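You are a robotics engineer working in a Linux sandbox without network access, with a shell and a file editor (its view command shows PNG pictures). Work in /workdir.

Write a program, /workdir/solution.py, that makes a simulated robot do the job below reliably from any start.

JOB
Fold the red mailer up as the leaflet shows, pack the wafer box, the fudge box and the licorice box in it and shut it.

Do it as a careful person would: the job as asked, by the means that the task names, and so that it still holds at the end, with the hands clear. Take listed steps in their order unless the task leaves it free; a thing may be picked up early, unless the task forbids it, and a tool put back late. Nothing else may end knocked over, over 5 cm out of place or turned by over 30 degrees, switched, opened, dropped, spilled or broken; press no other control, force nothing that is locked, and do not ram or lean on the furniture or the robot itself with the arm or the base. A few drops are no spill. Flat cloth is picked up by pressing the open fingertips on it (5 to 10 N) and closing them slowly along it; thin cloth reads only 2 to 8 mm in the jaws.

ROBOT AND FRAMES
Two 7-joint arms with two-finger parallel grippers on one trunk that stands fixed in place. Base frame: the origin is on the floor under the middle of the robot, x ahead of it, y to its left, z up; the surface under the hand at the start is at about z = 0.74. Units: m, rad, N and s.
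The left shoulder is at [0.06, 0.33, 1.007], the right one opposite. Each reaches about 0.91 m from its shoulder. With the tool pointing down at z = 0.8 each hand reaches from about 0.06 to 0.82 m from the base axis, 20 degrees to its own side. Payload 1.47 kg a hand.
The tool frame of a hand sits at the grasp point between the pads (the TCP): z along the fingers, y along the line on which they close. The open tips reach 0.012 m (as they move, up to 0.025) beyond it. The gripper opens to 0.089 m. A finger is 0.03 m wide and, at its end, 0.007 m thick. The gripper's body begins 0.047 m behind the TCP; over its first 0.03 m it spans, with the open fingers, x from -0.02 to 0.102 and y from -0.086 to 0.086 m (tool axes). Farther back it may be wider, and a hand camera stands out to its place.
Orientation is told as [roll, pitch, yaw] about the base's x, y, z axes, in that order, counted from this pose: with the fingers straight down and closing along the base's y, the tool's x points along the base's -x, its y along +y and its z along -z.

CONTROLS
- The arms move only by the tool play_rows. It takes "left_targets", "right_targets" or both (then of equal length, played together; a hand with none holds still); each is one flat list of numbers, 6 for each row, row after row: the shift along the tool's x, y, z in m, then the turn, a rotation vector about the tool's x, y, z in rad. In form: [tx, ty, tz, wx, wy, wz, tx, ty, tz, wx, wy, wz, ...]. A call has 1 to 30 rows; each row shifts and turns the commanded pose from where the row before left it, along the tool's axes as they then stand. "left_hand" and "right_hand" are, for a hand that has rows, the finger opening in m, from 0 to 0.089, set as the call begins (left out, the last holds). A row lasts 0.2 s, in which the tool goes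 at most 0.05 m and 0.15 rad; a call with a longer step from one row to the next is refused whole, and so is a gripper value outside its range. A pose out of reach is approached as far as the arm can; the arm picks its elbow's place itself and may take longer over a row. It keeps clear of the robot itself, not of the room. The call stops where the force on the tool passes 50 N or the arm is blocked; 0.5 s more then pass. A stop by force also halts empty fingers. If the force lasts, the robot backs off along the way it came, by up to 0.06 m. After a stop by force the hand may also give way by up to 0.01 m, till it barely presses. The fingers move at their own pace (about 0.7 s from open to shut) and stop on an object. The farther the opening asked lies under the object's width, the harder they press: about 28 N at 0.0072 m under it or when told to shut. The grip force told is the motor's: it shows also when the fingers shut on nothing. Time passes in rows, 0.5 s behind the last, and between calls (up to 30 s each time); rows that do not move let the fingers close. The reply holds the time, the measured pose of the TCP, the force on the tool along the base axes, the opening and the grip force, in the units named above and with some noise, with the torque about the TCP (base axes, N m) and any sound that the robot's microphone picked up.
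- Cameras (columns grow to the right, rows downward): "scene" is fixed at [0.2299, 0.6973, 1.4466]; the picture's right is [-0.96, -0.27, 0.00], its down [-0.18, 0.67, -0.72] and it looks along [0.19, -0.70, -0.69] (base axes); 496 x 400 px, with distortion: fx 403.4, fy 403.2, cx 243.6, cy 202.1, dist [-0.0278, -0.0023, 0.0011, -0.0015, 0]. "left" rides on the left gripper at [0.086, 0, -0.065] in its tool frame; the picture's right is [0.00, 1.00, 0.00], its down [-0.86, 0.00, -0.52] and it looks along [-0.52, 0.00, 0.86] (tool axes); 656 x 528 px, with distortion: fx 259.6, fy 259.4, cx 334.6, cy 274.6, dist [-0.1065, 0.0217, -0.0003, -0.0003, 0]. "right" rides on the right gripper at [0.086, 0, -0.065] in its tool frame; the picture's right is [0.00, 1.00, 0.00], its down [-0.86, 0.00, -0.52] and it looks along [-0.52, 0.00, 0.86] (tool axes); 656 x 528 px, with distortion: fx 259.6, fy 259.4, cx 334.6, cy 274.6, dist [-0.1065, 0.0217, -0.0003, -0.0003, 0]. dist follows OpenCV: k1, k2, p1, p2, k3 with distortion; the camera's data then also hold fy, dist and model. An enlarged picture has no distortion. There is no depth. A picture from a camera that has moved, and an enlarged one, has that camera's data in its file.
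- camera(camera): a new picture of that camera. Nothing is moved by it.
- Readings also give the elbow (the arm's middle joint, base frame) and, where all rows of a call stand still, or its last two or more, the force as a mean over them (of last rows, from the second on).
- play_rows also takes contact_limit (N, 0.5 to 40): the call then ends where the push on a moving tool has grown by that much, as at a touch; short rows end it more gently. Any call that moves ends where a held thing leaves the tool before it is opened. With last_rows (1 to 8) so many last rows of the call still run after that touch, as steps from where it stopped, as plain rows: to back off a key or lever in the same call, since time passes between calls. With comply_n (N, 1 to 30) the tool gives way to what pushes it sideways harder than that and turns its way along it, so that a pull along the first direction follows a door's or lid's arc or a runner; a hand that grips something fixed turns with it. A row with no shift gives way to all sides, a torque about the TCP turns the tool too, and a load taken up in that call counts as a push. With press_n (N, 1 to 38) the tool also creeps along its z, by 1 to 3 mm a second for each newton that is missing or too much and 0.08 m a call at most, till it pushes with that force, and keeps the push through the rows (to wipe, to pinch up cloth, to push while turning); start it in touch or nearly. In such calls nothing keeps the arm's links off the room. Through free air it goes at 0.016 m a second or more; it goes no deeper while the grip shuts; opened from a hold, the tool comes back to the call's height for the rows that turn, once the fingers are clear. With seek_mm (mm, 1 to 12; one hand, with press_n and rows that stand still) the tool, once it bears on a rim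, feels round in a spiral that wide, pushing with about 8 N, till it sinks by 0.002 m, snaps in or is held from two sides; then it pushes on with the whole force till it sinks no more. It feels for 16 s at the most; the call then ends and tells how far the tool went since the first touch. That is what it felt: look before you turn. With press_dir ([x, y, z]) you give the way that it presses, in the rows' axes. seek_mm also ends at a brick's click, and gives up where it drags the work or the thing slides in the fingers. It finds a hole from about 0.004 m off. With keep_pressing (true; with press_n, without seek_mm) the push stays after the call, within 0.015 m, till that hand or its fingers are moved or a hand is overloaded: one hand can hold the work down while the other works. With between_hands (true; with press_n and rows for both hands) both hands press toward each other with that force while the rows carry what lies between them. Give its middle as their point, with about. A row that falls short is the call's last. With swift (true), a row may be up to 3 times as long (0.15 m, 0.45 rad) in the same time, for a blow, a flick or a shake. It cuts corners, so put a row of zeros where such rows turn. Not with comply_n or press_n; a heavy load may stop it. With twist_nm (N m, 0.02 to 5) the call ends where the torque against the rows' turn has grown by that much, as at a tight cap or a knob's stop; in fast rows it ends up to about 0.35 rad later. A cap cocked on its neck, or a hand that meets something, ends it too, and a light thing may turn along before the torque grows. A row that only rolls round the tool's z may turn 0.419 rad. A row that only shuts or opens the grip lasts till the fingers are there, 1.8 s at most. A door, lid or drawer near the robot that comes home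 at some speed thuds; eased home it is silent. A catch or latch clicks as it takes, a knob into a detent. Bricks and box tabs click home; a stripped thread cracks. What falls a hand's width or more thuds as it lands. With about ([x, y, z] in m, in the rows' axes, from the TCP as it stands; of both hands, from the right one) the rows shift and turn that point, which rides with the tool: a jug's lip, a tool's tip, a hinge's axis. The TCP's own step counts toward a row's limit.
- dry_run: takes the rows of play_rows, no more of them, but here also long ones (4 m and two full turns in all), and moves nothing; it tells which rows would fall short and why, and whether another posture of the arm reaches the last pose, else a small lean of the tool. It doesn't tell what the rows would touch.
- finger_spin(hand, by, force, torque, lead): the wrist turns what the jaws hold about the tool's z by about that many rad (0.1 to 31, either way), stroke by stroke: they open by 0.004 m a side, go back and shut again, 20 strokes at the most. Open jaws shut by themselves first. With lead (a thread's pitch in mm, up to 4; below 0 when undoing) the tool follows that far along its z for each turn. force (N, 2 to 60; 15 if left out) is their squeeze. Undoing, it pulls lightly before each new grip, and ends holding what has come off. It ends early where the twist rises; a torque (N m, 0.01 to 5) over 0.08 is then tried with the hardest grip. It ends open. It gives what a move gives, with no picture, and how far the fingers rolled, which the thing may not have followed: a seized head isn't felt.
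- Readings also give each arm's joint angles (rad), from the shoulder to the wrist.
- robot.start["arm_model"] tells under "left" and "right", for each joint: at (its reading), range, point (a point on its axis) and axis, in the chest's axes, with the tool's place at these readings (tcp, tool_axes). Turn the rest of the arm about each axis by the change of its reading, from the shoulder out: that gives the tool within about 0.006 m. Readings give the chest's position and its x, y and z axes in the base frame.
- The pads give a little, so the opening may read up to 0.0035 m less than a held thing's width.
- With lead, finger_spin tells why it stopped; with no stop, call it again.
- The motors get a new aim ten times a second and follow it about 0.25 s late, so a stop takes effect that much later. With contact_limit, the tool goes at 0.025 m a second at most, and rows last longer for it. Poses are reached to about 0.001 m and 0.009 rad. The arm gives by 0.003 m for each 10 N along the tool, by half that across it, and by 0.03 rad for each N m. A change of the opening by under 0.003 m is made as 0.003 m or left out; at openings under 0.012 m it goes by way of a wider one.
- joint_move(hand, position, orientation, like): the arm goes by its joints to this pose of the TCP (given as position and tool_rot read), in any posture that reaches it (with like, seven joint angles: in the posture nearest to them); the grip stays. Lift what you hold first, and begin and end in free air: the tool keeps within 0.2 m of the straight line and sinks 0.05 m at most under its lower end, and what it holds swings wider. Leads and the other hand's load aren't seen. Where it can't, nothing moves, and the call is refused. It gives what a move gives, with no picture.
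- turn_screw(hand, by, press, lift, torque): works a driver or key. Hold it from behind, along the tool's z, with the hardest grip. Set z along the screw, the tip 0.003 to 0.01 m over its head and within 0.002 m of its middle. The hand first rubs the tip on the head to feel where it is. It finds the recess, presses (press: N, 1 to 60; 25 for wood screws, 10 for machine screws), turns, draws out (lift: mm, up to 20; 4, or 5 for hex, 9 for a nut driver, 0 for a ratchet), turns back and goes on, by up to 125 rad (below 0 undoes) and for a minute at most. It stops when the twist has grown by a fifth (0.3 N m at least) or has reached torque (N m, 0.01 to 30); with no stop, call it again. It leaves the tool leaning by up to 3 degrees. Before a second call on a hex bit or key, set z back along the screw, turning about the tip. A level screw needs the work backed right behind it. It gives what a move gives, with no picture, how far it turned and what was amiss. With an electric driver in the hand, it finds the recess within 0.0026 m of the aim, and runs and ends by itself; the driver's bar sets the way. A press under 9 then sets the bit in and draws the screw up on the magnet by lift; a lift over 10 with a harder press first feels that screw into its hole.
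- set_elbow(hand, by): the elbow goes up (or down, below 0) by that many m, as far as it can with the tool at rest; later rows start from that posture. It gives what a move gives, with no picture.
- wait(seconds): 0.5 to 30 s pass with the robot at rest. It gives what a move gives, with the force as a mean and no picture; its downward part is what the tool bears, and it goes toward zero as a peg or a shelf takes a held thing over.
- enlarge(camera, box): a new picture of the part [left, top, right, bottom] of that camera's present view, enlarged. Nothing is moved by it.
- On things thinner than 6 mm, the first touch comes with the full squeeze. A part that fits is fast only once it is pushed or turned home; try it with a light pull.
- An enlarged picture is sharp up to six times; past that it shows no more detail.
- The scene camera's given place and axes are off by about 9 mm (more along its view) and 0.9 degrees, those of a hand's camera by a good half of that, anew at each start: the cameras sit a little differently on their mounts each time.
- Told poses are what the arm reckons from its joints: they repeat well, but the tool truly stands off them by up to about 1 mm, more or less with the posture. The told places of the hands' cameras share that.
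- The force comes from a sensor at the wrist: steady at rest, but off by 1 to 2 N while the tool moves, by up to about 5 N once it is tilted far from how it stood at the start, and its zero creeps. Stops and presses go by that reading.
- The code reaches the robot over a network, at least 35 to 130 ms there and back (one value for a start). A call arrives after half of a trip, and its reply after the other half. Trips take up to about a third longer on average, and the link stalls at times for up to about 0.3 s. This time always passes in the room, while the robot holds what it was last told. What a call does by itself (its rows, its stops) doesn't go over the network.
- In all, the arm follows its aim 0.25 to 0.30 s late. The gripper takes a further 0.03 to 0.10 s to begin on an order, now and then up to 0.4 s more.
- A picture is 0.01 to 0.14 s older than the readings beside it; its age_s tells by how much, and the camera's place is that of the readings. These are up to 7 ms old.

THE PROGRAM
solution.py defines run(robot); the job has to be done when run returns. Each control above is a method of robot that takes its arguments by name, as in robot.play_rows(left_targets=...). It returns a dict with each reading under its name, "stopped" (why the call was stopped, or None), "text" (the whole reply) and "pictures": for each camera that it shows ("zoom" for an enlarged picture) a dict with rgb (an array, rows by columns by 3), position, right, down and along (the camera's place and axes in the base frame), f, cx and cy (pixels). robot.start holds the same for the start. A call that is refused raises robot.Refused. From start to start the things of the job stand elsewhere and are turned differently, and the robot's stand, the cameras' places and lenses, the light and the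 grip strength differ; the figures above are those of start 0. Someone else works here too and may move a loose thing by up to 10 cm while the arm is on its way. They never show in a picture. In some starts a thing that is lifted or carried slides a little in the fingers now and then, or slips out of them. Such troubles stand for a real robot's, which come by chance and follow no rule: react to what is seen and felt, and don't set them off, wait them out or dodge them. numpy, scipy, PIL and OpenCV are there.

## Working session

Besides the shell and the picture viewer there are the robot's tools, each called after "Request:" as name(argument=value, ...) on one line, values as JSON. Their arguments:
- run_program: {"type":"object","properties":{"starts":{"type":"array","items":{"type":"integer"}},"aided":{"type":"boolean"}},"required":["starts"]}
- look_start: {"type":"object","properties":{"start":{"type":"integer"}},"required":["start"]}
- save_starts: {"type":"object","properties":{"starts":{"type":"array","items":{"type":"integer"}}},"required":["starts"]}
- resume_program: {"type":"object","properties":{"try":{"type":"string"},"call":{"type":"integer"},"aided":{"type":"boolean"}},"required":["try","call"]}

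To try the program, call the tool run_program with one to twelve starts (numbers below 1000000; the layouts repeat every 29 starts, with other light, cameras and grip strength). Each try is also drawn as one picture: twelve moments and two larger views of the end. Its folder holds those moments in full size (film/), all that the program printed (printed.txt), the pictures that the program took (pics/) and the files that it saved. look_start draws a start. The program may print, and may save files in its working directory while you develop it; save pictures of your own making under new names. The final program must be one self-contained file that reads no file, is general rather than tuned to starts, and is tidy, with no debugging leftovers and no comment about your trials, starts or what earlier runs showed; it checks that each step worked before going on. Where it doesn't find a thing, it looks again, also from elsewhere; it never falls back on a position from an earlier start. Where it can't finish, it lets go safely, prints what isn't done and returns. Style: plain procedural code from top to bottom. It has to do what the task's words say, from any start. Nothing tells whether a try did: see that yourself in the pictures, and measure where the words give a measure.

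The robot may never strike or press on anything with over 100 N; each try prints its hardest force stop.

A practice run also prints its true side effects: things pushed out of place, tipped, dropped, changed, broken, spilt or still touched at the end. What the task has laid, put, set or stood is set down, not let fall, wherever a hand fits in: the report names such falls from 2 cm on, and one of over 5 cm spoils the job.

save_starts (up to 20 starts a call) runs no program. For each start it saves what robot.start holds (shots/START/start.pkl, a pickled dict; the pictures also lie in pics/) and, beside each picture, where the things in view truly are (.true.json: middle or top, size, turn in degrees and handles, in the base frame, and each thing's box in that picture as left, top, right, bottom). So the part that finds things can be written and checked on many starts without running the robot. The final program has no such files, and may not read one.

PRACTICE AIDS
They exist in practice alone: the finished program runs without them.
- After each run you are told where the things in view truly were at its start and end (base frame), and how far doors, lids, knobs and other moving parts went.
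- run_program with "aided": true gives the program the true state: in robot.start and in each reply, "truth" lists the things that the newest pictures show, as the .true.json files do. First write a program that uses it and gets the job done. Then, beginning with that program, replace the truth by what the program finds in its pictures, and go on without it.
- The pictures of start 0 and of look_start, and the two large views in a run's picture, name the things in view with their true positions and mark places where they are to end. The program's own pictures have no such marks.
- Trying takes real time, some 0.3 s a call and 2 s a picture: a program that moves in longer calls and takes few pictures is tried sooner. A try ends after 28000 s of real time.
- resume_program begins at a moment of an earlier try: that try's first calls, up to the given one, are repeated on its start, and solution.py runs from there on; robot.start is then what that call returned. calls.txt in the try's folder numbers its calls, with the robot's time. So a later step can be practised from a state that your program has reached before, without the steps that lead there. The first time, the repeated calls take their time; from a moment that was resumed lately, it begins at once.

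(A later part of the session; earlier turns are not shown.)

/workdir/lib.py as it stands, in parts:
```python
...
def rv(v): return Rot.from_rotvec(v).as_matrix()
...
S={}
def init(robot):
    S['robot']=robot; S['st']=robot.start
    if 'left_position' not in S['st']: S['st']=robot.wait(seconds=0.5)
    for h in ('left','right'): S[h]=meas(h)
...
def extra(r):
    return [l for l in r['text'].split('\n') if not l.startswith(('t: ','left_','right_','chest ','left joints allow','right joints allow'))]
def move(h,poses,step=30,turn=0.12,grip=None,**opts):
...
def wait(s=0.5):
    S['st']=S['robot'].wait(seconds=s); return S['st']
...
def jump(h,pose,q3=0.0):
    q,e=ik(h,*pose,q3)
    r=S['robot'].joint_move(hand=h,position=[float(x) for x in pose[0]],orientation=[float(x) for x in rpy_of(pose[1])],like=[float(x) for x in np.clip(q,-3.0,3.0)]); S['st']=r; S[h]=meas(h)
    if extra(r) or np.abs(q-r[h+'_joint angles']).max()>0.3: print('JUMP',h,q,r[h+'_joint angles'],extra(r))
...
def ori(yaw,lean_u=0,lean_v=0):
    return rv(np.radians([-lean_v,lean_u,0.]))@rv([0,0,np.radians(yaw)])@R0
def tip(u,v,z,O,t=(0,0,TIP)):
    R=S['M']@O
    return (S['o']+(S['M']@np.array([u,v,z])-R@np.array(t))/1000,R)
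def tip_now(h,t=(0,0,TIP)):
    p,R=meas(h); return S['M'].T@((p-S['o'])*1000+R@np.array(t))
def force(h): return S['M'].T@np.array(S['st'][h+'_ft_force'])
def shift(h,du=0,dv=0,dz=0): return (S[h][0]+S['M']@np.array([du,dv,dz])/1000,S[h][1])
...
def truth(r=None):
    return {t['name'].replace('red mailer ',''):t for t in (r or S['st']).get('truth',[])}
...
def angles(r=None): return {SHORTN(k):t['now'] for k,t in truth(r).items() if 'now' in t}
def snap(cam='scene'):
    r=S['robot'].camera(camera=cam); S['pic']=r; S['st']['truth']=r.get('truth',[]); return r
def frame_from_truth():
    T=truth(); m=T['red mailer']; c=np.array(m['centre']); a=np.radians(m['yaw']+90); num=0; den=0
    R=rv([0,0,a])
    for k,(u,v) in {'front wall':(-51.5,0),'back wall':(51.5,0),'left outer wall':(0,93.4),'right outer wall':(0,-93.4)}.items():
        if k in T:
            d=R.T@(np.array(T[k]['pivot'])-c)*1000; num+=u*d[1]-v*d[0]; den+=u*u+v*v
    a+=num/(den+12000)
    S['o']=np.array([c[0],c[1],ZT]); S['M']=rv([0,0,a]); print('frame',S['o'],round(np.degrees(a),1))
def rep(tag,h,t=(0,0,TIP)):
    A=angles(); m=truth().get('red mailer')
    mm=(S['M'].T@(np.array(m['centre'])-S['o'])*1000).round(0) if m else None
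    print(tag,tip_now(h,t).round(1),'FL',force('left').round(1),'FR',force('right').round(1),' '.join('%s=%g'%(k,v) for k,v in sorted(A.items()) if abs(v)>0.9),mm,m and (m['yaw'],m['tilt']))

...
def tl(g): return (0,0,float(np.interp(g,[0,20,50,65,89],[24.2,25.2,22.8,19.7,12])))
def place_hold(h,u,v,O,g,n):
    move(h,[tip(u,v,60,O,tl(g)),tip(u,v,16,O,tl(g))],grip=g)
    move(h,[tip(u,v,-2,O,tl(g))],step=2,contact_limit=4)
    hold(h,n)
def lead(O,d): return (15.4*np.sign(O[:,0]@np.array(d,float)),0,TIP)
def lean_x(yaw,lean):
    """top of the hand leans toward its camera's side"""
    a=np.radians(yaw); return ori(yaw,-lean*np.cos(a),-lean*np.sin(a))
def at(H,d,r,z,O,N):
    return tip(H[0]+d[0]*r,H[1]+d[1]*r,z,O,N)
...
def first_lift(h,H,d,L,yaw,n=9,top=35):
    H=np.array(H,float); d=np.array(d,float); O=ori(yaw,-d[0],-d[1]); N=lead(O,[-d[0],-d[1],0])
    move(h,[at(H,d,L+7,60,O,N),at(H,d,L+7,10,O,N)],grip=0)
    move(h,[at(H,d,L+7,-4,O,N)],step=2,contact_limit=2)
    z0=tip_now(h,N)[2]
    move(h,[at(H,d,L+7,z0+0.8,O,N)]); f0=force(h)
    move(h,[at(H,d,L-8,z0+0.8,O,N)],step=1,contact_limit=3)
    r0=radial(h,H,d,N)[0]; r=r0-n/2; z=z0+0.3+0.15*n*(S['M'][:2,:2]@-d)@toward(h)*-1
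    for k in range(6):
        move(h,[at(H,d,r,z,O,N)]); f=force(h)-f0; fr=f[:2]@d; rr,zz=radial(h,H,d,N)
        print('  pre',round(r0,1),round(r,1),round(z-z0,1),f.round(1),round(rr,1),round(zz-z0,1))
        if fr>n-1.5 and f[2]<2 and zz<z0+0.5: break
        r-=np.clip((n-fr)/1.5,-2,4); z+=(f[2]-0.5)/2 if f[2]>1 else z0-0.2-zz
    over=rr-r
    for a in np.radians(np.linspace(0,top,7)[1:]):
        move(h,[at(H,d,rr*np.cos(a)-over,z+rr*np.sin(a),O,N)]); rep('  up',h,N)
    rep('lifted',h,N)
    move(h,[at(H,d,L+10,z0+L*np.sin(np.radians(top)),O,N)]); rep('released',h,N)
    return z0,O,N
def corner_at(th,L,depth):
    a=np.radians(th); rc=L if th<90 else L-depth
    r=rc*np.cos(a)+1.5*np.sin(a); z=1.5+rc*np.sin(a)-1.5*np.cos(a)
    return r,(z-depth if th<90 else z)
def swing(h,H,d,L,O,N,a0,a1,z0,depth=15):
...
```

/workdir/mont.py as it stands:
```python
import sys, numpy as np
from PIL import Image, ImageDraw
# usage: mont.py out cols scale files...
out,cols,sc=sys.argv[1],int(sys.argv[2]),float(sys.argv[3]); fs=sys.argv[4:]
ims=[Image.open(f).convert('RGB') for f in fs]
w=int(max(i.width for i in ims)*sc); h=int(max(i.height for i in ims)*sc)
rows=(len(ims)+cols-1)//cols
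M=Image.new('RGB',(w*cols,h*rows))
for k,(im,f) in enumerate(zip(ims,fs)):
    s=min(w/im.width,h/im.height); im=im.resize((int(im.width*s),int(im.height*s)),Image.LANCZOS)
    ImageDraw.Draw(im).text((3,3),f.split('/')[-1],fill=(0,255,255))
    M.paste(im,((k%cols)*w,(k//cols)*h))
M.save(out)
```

```bash
cd /workdir && head -14 runs/028_start4/printed.txt | cut -c1-220; sed -n 20,40p runs/028_start4/calls.txt | tr '\n' ';'; python3 mont.py tmp/m.png 3 0.9 runs/028_start4/film/0[2-7]*
```

```text
frame [0.433 0.141 0.74 ] -2.8
  pre 65.1 57.6 2.2 [-7.5 -2.1  0.3] 61.8 0.6
  pre 65.1 53.6 1.5 [-16.1  -0.8   8.8] 61.5 0.6
  pre 65.1 54.3 5.6 [-10.5  -1.3  -0.5] 60.8 2.0
  pre 65.1 51.4 3.4 [-11.9   0.5   3. ] 58.9 1.1
  pre 65.1 49.3 4.7 [-13.6  -1.   -0.3] 58.5 1.5
  pre 65.1 48.4 3.0 [-14.8   0.8   3.6] 56.4 0.8
  up [-107.7   27.     6.9] FL [-13.1   0.3  -0.3] FR [ 0.5 -4.2 37.2] front=5.2 [6. 1. 2.] (-93.0, 0)
  up [-106.7   27.3   12.1] FL [-13.6  -0.2  -0.5] FR [ 0.7 -3.7 36.8] back=1.1 front=7.1 [6. 1. 2.] (-93.0, 1)
  up [-106.    27.3   17.6] FL [-14.    1.4  -0.1] FR [ 1.  -3.5 36.8] back=2.5 front=8.9 [6. 1. 4.] (-93.0, 2)
  up [-104.6   27.1   22.8] FL [-15.4   0.6   0.6] FR [ 1.6 -3.4 36.7] back=3.3 front=11.2 [7. 1. 4.] (-93.0, 3)
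  up [-103.1   27.4   28.4] FL [-18.2  -0.1   1.7] FR [ 1.6 -3.4 36.4] back=3.9 front=15.1 [7. 1. 5.] (-93.0, 4)
  up [-96.6  27.1  34.8] FL [-14.    1.7   3.7] FR [ 2.2 -3.1 35.9] front=32.3 [7. 1. 1.] (-93.0, 0)
lifted [-96.6  27.1  34.8] FL [-14.    1.7   3.7] FR [ 2.2 -3.1 35.9] front=32.3 [7. 1. 1.] (-93.0, 0)
20 40.2 s play_rows;21 41.1 s play_rows;22 42.0 s play_rows;23 42.8 s play_rows;24 43.7 s play_rows;25 44.6 s play_rows;26 45.5 s play_rows;27 46.3 s play_rows;28 47.2 s play_rows;29 48.0 s play_rows;30 48.9 s play_rows;31 49.8 s play_rows;32 50.9 s play_rows;33 51.0 s camera;34 52.6 s play_rows;35 57.3 s joint_move;36 61.2 s play_rows;37 63.2 s play_rows;38 66.9 s wait;39 70.0 s play_rows;40 90.6 s wait;
```

View /workdir/tmp/m.png

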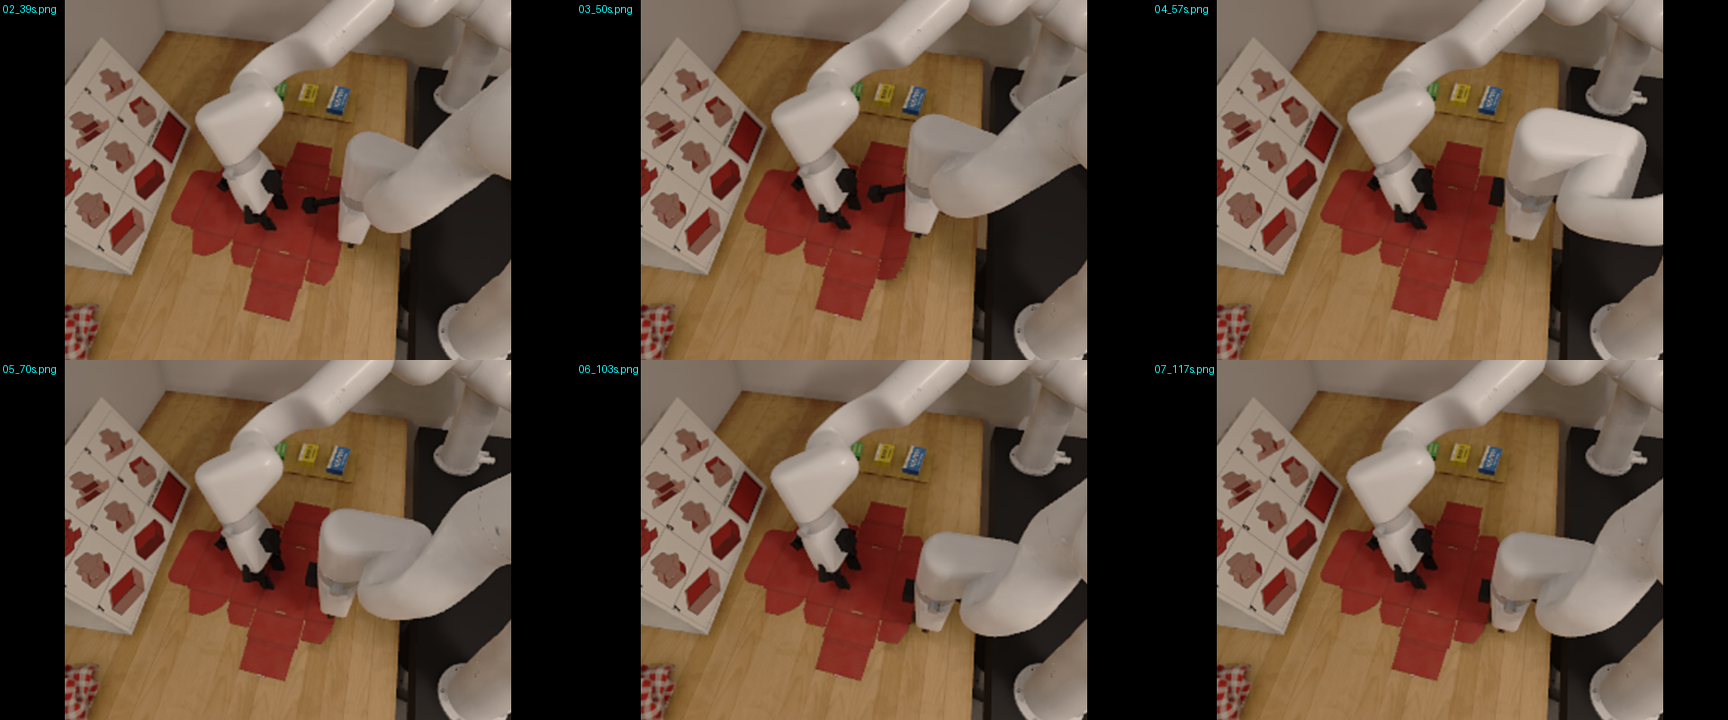

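```bash
cd /workdir
python3 - <<'EOF'
s=open('/workdir/lib.py').read()
s=s.replace("""    for a in np.radians(np.linspace(0,top,7)[1:]):
        move(h,[at(H,d,rr*np.cos(a)-over,z+rr*np.sin(a),O,N)]); rep('  up',h,N)
""","""    move(h,[at(H,d,rr*np.cos(a)-over,z+rr*np.sin(a),O,N) for a in np.radians(np.linspace(0,top,7)[1:])])
""")
s=s.replace("if l.startswith","if l.startswith").replace("('t: ','left_',","('stops so far','t: ','left_',")
open('/workdir/lib.py','w').write(s)
EOF
cat > e1.py <<'EOF'
def run(robot):
    init(robot); snap('scene'); frame_from_truth()
    move('right',[shift('right',dz=30)]); Oh=lean_x(170,22)
    move('right',[tip(18,10,40,Oh,tl(50))]); place_hold('right',18,10,Oh,50,30); snap('scene'); frame_from_truth()
    O=ori(0,0,5); N=lead(O,(1,0,0)); move('left',[shift('left',dz=100)]); jump('left',tip(-130,50,130,O,N)); H=np.array((-51.5,50)); d=(-1,0); z0=0.5
    for top,dwell in ((60,0),(60,20),(90,0),(90,0),(90,30),(120,0),(140,0),(160,0),(172,0),(172,20)):
        a0=angles()['front']
        if top==140: move('right',[shift('right',dz=10),shift('right',du=60,dv=-100,dz=120)])
        swing('left',H,d,63,O,N,a0,top,z0)
        if dwell: wait(dwell)
        a1=angles()['front']; f=force('left')
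        P=[]
        for b in np.arange(top,a0-1,-10):
            r,z=corner_at(b,63,15); P.append(at(H,d,r,max(z,3),O,N))
        r,z=corner_at(a0,63,15); move('left',P+[at(H,d,r+10,max(z,3)+2,O,N)])
        a2=angles()['front']; wait(3); m=truth()['red mailer']
        print(top,dwell,'reached',a1,f.round(1),'rest',a2,angles()['front'],m['centre'],m['tilt'])
        if a1<top-20: return
        if top>=140: snap('scene'); frame_from_truth()
EOF
cat lib.py e1.py > solution.py; python3 -m py_compile solution.py
```

```text
(no output)
```

Request:
resume_program(try="028_start4", call=33, aided=true)

```text
start 4: the program ran to its end; ended at 185 s after 35 calls; force stops 0; side effects: none; picture: runs/029_start4/film.png
truly, at the start (base frame, m): red mailer middle [0.41, 0.077, 0.741], turned -91.0 degrees; wafer box middle [0.384, -0.244, 0.758], turned 83.0 degrees; red mailer inside top [0.414, 0.077, 0.743], turned -91.0 degrees; fudge box middle [0.469, -0.247, 0.759], turned 88.0 degrees; licorice box middle [0.554, -0.25, 0.758], turned 93.0 degrees; red mailer back wall middle [0.493, 0.075, 0.741], turned to -0.0 degrees (shut 90.0, open 0.0); treat board middle [0.469, -0.247, 0.744], turned 88.0 degrees; red mailer left back ear middle [0.495, 0.187, 0.741], turned to 0.0 degrees (shut 90.0, open 0.0); red mailer left outer wall middle [0.413, 0.202, 0.741], turned to -0.0 degrees (shut 90.0, open 0.0); red mailer lid middle [0.575, 0.073, 0.741], turned to -0.0 degrees (shut 90.0, open 0.0); red mailer front wall middle [0.328, 0.079, 0.741], turned to 0.0 degrees (shut 90.0, open 0.0); red mailer right back ear middle [0.489, -0.038, 0.741], turned to 0.0 degrees (shut 90.0, open 0.0); red mailer right outer wall middle [0.407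, -0.048, 0.741], turned to -0.0 degrees (shut 90.0, open 0.0); red mailer left wall top middle [0.414, 0.237, 0.741], turned to -0.0 degrees (shut 90.0, open 0.0); red mailer left lid wing middle [0.577, 0.178, 0.741], turned to 0.0 degrees (shut 90.0, open 0.0); red mailer left front ear middle [0.331, 0.191, 0.741], turned to -0.0 degrees (shut 90.0, open 0.0)
truly, at the end (base frame, m): red mailer middle [0.47, 0.126, 0.742], turned -97.0 degrees; wafer box middle [0.384, -0.244, 0.758], turned 83.0 degrees; red mailer inside top [0.474, 0.126, 0.743], turned -97.0 degrees; fudge box middle [0.469, -0.247, 0.759], turned 88.0 degrees; licorice box middle [0.554, -0.25, 0.758], turned 93.0 degrees; red mailer front wall middle [0.403, 0.134, 0.769], turned to 59.5 degrees (shut 90.0, open 0.0); red mailer left front ear middle [0.417, 0.246, 0.768], turned to 0.0 degrees (shut 90.0, open 0.0); red mailer right back ear middle [0.537, 0.004, 0.742], turned to 0.1 degrees (shut 90.0, open 0.0); red mailer back wall middle [0.552, 0.116, 0.742], turned to 0.1 degrees (shut 90.0, open 0.0); red mailer right outer wall middle [0.454, 0.002, 0.742], turned to -0.0 degrees (shut 90.0, open 0.0); red mailer right front ear middle [0.39, 0.023, 0.768], turned to 0.0 degrees (shut 90.0, open 0.0); red mailer right wall top middle [0.45, -0.033, 0.742], turned to 0.0 degrees (shut 90.0, open 0.0); red mailer right lid wing middle [0.62, 0.001, 0.742], turned to 0.0 degrees (shut 90.0, open 0.0); red mailer left outer wall middle [0.485, 0.25, 0.742], turned to -0.0 degrees (shut 90.0, open 0.0); red mailer lid middle [0.633, 0.106, 0.742], turned to 0.0 degrees (shut 90.0, open 0.0); red mailer left wall top middle [0.49, 0.285, 0.742], turned to 0.0 degrees (shut 90.0, open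 0.0)
truly, parts that move: red mailer back wall turns from 90 (shut) to 0 (open) degrees: -0 at the start, -0 to 3.9 on the way, 0.1 at the end; red mailer left back ear turns from 90 (shut) to 0 (open) degrees: 0 at the start, 0 to 0.1 on the way, 0.1 at the end; red mailer left outer wall turns from 90 (shut) to 0 (open) degrees: -0 at the start, -0 to 0.7 on the way, -0 at the end; red mailer lid turns from 90 (shut) to 0 (open) degrees: -0 at the start, -0 to -0 on the way, 0 at the end; red mailer front wall turns from 90 (shut) to 0 (open) degrees: 0 at the start, 0 to 118.5 on the way, 59.5 at the end; red mailer right back ear turns from 90 (shut) to 0 (open) degrees: 0 at the start, 0 to 0.1 on the way, 0.1 at the end; red mailer right outer wall turns from 90 (shut) to 0 (open) degrees: -0 at the start, -0 to 0.7 on the way, -0 at the end; red mailer left wall top turns from 90 (shut) to 0 (open) degrees: -0 at the start, -0 to -0 on the way, 0 at the end
frame [0.44  0.142 0.74 ] -3.1
TEXT stopped in row 2 (right hand): the held thing left the tool; the commanded pose is now the measured one
frame [0.431 0.137 0.74 ] -2.7
60 0 reached 58.1 [-7.1  1.   3.8] rest 26.6 26.6 [0.432, 0.138, 0.741] 0
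60 20 reached 58.6 [-3.4  0.4  0.2] rest 32.5 32.5 [0.432, 0.138, 0.741] 0
90 0 reached 89.2 [-3.5  0.   0.1] rest 43.2 43.2 [0.433, 0.138, 0.741] 0
90 0 reached 89.8 [-3.9  0.1  0.7] rest 45.7 45.7 [0.433, 0.138, 0.741] 0
90 30 reached 89.4 [-2.4  1.2  0.3] rest 51.6 51.6 [0.433, 0.138, 0.741] 0
120 0 reached 118.5 [-3.6 -0.1  1.3] rest 59.5 59.4 [0.433, 0.138, 0.741] 0
TEXT stopped in row 4 (right hand): the held thing left the tool; the commanded pose is now the measured one
140 0 reached 86.0 [-2.1  0.4  0.6] rest 59.5 59.5 [0.47, 0.126, 0.742] 0
```

```bash
cd /workdir
tail -12 runs/029_start4/calls.txt | tr '\n' ';'
cat > e1.py <<'EOF'
def run(robot):
    init(robot); snap('scene'); frame_from_truth()
    move('right',[shift('right',dz=30)]); Oh=lean_x(150,25)
    move('right',[tip(30,-45,40,Oh,tl(50))]); place_hold('right',30,-45,Oh,50,30); snap('scene'); frame_from_truth()
    O=ori(0,0,5); N=lead(O,(1,0,0)); H=np.array((-51.5,55)); d=(-1,0); z0=0.5
    for top,dwell in ((135,0),(150,0),(162,0),(172,0),(172,20),(172,30)):
        a0=angles()['front']
        swing('left',H,d,63,O,N,a0,min(top,125),z0)
        P=[at(H,d,*corner_at(b,63,12),O,N) for b in np.linspace(125,top,10)]
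        move('left',P,contact_limit=15)
        if dwell: wait(dwell)
        a1=angles()['front']; f=force('left')
        P=[]
        for b in np.arange(a1,a0-1,-10):
            r,z=corner_at(b,63,15); P.append(at(H,d,r,max(z,3),O,N))
        r,z=corner_at(a0,63,15); move('left',P+[at(H,d,r+10,max(z,3)+2,O,N)])
        a2=angles()['front']; wait(3); m=truth()['red mailer']
        print(top,dwell,'reached',a1,f.round(1),'rest',a2,angles()['front'],m['centre'],m['tilt'])
        if a1<top-20: return
    wait(30); print(angles()['front']); wait(30); print(angles()['front'])
EOF
cat lib.py e1.py > solution.py; python3 -m py_compile solution.py
```

```text
57 124.8 s play_rows;58 155.5 s wait;59 157.3 s play_rows;60 161.0 s wait;61 164.7 s play_rows;62 166.9 s play_rows;63 170.6 s wait;64 172.1 s play_rows;65 173.9 s play_rows;66 178.0 s play_rows;67 181.5 s play_rows;68 185.1 s wait;
```

Request:
resume_program(try="029_start4", call=63, aided=true)

```text
start 4: the program ran to its end; ended at 227 s after 24 calls; force stops 0; side effects: treat box is still touched; treat box back is still touched; picture: runs/030_start4/film.png
truly, at the start (base frame, m): red mailer middle [0.41, 0.077, 0.741], turned -91.0 degrees; wafer box middle [0.384, -0.244, 0.758], turned 83.0 degrees; red mailer inside top [0.414, 0.077, 0.743], turned -91.0 degrees; fudge box middle [0.469, -0.247, 0.759], turned 88.0 degrees; licorice box middle [0.554, -0.25, 0.758], turned 93.0 degrees; red mailer back wall middle [0.493, 0.075, 0.741], turned to -0.0 degrees (shut 90.0, open 0.0); treat board middle [0.469, -0.247, 0.744], turned 88.0 degrees; red mailer left back ear middle [0.495, 0.187, 0.741], turned to 0.0 degrees (shut 90.0, open 0.0); red mailer left outer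 wall middle [0.413, 0.202, 0.741], turned to -0.0 degrees (shut 90.0, open 0.0); red mailer lid middle [0.575, 0.073, 0.741], turned to -0.0 degrees (shut 90.0, open 0.0); red mailer front wall middle [0.328, 0.079, 0.741], turned to 0.0 degrees (shut 90.0, open 0.0); red mailer right back ear middle [0.489, -0.038, 0.741], turned to 0.0 degrees (shut 90.0, open 0.0); red mailer right outer wall middle [0.407, -0.048, 0.741], turned to -0.0 degrees (shut 90.0, open 0.0); red mailer left wall top middle [0.414, 0.237, 0.741], turned to -0.0 degrees (shut 90.0, open 0.0); red mailer left lid wing middle [0.577, 0.178, 0.741], turned to 0.0 degrees (shut 90.0, open 0.0); red mailer left front ear middle [0.331, 0.191, 0.741], turned to -0.0 degrees (shut 90.0, open 0.0)
truly, at the end (base frame, m): red mailer middle [0.431, 0.135, 0.741], turned -93.0 degrees; wafer box middle [0.384, -0.244, 0.758], turned 83.0 degrees; red mailer inside top [0.435, 0.135, 0.743], turned -93.0 degrees; fudge box middle [0.469, -0.247, 0.759], turned 88.0 degrees; red mailer back wall middle [0.514, 0.131, 0.741], turned to -0.0 degrees (shut 90.0, open 0.0); red mailer left front ear middle [0.378, 0.25, 0.771], turned to -6.4 degrees (shut 90.0, open 0.0); red mailer front wall middle [0.375, 0.138, 0.772], turned to 82.3 degrees (shut 90.0, open 0.0); red mailer right back ear middle [0.507, 0.019, 0.742], turned to 0.1 degrees (shut 90.0, open 0.0); red mailer right outer wall middle [0.425, 0.011, 0.742], turned to 0.0 degrees (shut 90.0, open 0.0); red mailer right front ear middle [0.367, 0.026, 0.771], turned to -6.4 degrees (shut 90.0, open 0.0); red mailer right wall top middle [0.423, -0.024, 0.742], turned to 0.0 degrees (shut 90.0, open 0.0); red mailer left outer wall middle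 [0.437, 0.26, 0.742], turned to 0.1 degrees (shut 90.0, open 0.0); red mailer lid middle [0.595, 0.128, 0.742], turned to 0.0 degrees (shut 90.0, open 0.0); red mailer right lid wing middle [0.59, 0.023, 0.742], turned to 0.0 degrees (shut 90.0, open 0.0); red mailer left wall top middle [0.439, 0.295, 0.742], turned to -0.0 degrees (shut 90.0, open 0.0); red mailer right inner wall middle [0.422, -0.058, 0.742], turned to 0.0 degrees (shut 90.0, open 0.0)
truly, parts that move: red mailer back wall turns from 90 (shut) to 0 (open) degrees: -0 at the start, -0 to -0 on the way, -0 at the end; red mailer left back ear turns from 90 (shut) to 0 (open) degrees: 0 at the start, 0 to 0.2 on the way, 0.1 at the end; red mailer left outer wall turns from 90 (shut) to 0 (open) degrees: -0 at the start, -0 to 0.7 on the way, 0.1 at the end; red mailer lid turns from 90 (shut) to 0 (open) degrees: -0 at the start, -0 to -0 on the way, 0 at the end; red mailer front wall turns from 90 (shut) to 0 (open) degrees: 0 at the start, 0 to 142.9 on the way, 82.3 at the end; red mailer right back ear turns from 90 (shut) to 0 (open) degrees: 0 at the start, 0 to 0.1 on the way, 0.1 at the end; red mailer right outer wall turns from 90 (shut) to 0 (open) degrees: -0 at the start, -0 to 0.6 on the way, 0 at the end; red mailer left wall top turns from 90 (shut) to 0 (open) degrees: -0 at the start, -0 to -0 on the way, -0 at the end
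frame [0.433 0.138 0.74 ] -2.8
TEXT stopped in row 2 (right hand): the held thing left the tool; the commanded pose is now the measured one
frame [0.43  0.135 0.74 ] -2.8
135 0 reached 134.2 [-3.4 -0.7  1.9] rest 73.0 73.0 [0.43, 0.135, 0.741] 0
150 0 reached 142.4 [-5.1  1.4  4.5] rest 79.3 79.3 [0.43, 0.135, 0.741] 0
162 0 reached 142.1 [-5.1  1.3  4.1] rest 81.2 81.2 [0.431, 0.135, 0.741] 0
172 0 reached 142.9 [-5.3  0.3  4.3] rest 82.3 82.3 [0.431, 0.135, 0.741] 0
```

```bash
cd /workdir
cat > e1.py <<'EOF'
def run(robot):
    init(robot); S['o']=np.array([0.430,0.135,ZT]); S['M']=rv([0,0,np.radians(-2.8)]); snap('scene')
    O=ori(0,0,5); N=lead(O,(1,0,0)); H=np.array((-51.5,55)); d=(-1,0); z0=0.5
    for top,dwell in ((135,10),(135,30),(135,60),(135,120),(135,300),(150,0)):
        a0=angles()['front']
        swing('left',H,d,63,O,N,a0,top,z0)
        for k in range(0,dwell,30): wait(min(30,dwell))
        a1=angles()['front']; f=force('left'); A=angles(); p=tip_now('left',N)
        P=[]
        for b in np.arange(a1,a0-1,-10):
            r,z=corner_at(b,63,15); P.append(at(H,d,r,max(z,3),O,N))
        r,z=corner_at(a0,63,15); move('left',P+[at(H,d,r+10,max(z,3)+2,O,N)])
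        a2=angles()['front']; wait(3); m=truth()['red mailer']
        print(top,dwell,'reached',a1,f.round(1),A.get('Lfrontear'),p.round(1),'rest',a2,angles()['front'],m['centre'],m['tilt'])
    wait(30); wait(30); print(angles()['front'])
EOF
cat lib.py e1.py > solution.py; python3 -m py_compile solution.py; sed -n 64,76p runs/030_start4/calls.txt | tr '\n' ';'
```

```text
64 170.7 s camera;65 171.9 s play_rows;66 173.2 s play_rows;67 174.5 s play_rows;68 175.8 s play_rows;69 177.7 s play_rows;70 179.9 s play_rows;71 180.1 s camera;72 183.6 s play_rows;73 186.3 s play_rows;74 188.8 s play_rows;75 192.4 s wait;76 195.5 s play_rows;
```

Request:
resume_program(try="030_start4", call=75, aided=true)

```text
start 4: the program ran to its end; ended at 841 s after 39 calls; force stops 0; side effects: treat box is still touched; treat box back is still touched; picture: runs/031_start4/film.png
truly, at the start (base frame, m): red mailer middle [0.41, 0.077, 0.741], turned -91.0 degrees; wafer box middle [0.384, -0.244, 0.758], turned 83.0 degrees; red mailer inside top [0.414, 0.077, 0.743], turned -91.0 degrees; fudge box middle [0.469, -0.247, 0.759], turned 88.0 degrees; licorice box middle [0.554, -0.25, 0.758], turned 93.0 degrees; red mailer back wall middle [0.493, 0.075, 0.741], turned to -0.0 degrees (shut 90.0, open 0.0); treat board middle [0.469, -0.247, 0.744], turned 88.0 degrees; red mailer left back ear middle [0.495, 0.187, 0.741], turned to 0.0 degrees (shut 90.0, open 0.0); red mailer left outer wall middle [0.413, 0.202, 0.741], turned to -0.0 degrees (shut 90.0, open 0.0); red mailer lid middle [0.575, 0.073, 0.741], turned to -0.0 degrees (shut 90.0, open 0.0); red mailer front wall middle [0.328, 0.079, 0.741], turned to 0.0 degrees (shut 90.0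, open 0.0); red mailer right back ear middle [0.489, -0.038, 0.741], turned to 0.0 degrees (shut 90.0, open 0.0); red mailer right outer wall middle [0.407, -0.048, 0.741], turned to -0.0 degrees (shut 90.0, open 0.0); red mailer left wall top middle [0.414, 0.237, 0.741], turned to -0.0 degrees (shut 90.0, open 0.0); red mailer left lid wing middle [0.577, 0.178, 0.741], turned to 0.0 degrees (shut 90.0, open 0.0); red mailer left front ear middle [0.331, 0.191, 0.741], turned to -0.0 degrees (shut 90.0, open 0.0)
truly, at the end (base frame, m): red mailer middle [0.433, 0.136, 0.741], turned -93.0 degrees; wafer box middle [0.384, -0.244, 0.758], turned 83.0 degrees; red mailer inside top [0.437, 0.136, 0.743], turned -93.0 degrees; fudge box middle [0.469, -0.247, 0.759], turned 88.0 degrees; licorice box middle [0.554, -0.25, 0.758], turned 93.0 degrees; red mailer back wall middle [0.516, 0.132, 0.741], turned to -0.0 degrees (shut 90.0, open 0.0); red mailer left front ear middle [0.38, 0.251, 0.771], turned to -6.2 degrees (shut 90.0, open 0.0); red mailer front wall middle [0.377, 0.139, 0.772], turned to 82.4 degrees (shut 90.0, open 0.0); red mailer right back ear middle [0.509, 0.02, 0.742], turned to 0.1 degrees (shut 90.0, open 0.0); red mailer right outer wall middle [0.427, 0.011, 0.742], turned to 0.0 degrees (shut 90.0, open 0.0); red mailer right front ear middle [0.37, 0.027, 0.771], turned to -6.2 degrees (shut 90.0, open 0.0); red mailer right wall top middle [0.426, -0.023, 0.742], turned to 0.0 degrees (shut 90.0, open 0.0); red mailer left outer wall middle [0.439, 0.261, 0.742], turned to 0.0 degrees (shut 90.0, open 0.0); red mailer lid middle [0.597, 0.129, 0.741], turned to 0.0 degrees (shut 90.0, open 0.0); red mailer right lid wing middle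 [0.592, 0.024, 0.742], turned to 0.0 degrees (shut 90.0, open 0.0); red mailer right inner wall middle [0.424, -0.057, 0.742], turned to -0.0 degrees (shut 90.0, open 0.0)
truly, parts that move: red mailer back wall turns from 90 (shut) to 0 (open) degrees: -0 at the start, -0 to -0 on the way, -0 at the end; red mailer left back ear turns from 90 (shut) to 0 (open) degrees: 0 at the start, 0 to 0.1 on the way, 0 at the end; red mailer left outer wall turns from 90 (shut) to 0 (open) degrees: -0 at the start, -0 to 0.2 on the way, 0 at the end; red mailer lid turns from 90 (shut) to 0 (open) degrees: -0 at the start, -0 to -0 on the way, 0 at the end; red mailer front wall turns from 90 (shut) to 0 (open) degrees: 0 at the start, 0 to 143.6 on the way, 82.4 at the end; red mailer right back ear turns from 90 (shut) to 0 (open) degrees: 0 at the start, 0 to 0.1 on the way, 0.1 at the end; red mailer right outer wall turns from 90 (shut) to 0 (open) degrees: -0 at the start, -0 to 0.2 on the way, 0 at the end; red mailer left wall top turns from 90 (shut) to 0 (open) degrees: -0 at the start, -0 to -0 on the way, -0 at the end
135 10 reached 135.2 [-3.9 -0.2  2. ] -1.7 [-17.9  55.   36.5] rest 80.2 80.2 [0.43, 0.135, 0.741] 0
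135 30 reached 135.4 [-3.2  0.1  1.8] -2.1 [-17.3  55.   36.5] rest 80.6 80.6 [0.431, 0.136, 0.741] 0
135 60 reached 134.7 [-2.1  0.6  2.3] -1.5 [-17.5  55.3  36.4] rest 80.6 80.6 [0.432, 0.136, 0.741] 0
135 120 reached 134.1 [-1.7  1.1  2.3] -1.4 [-17.4  54.8  36.5] rest 80.6 80.6 [0.432, 0.136, 0.741] 0
135 300 reached 133.8 [-1.7  0.7  2.3] -1.3 [-17.4  55.5  36.3] rest 80.6 80.6 [0.433, 0.136, 0.741] 0
150 0 reached 143.6 [-10.5   2.2  12.9] -16.9 [-11.5  55.4  30.3] rest 82.4 82.4 [0.433, 0.136, 0.741] 0
82.4
```

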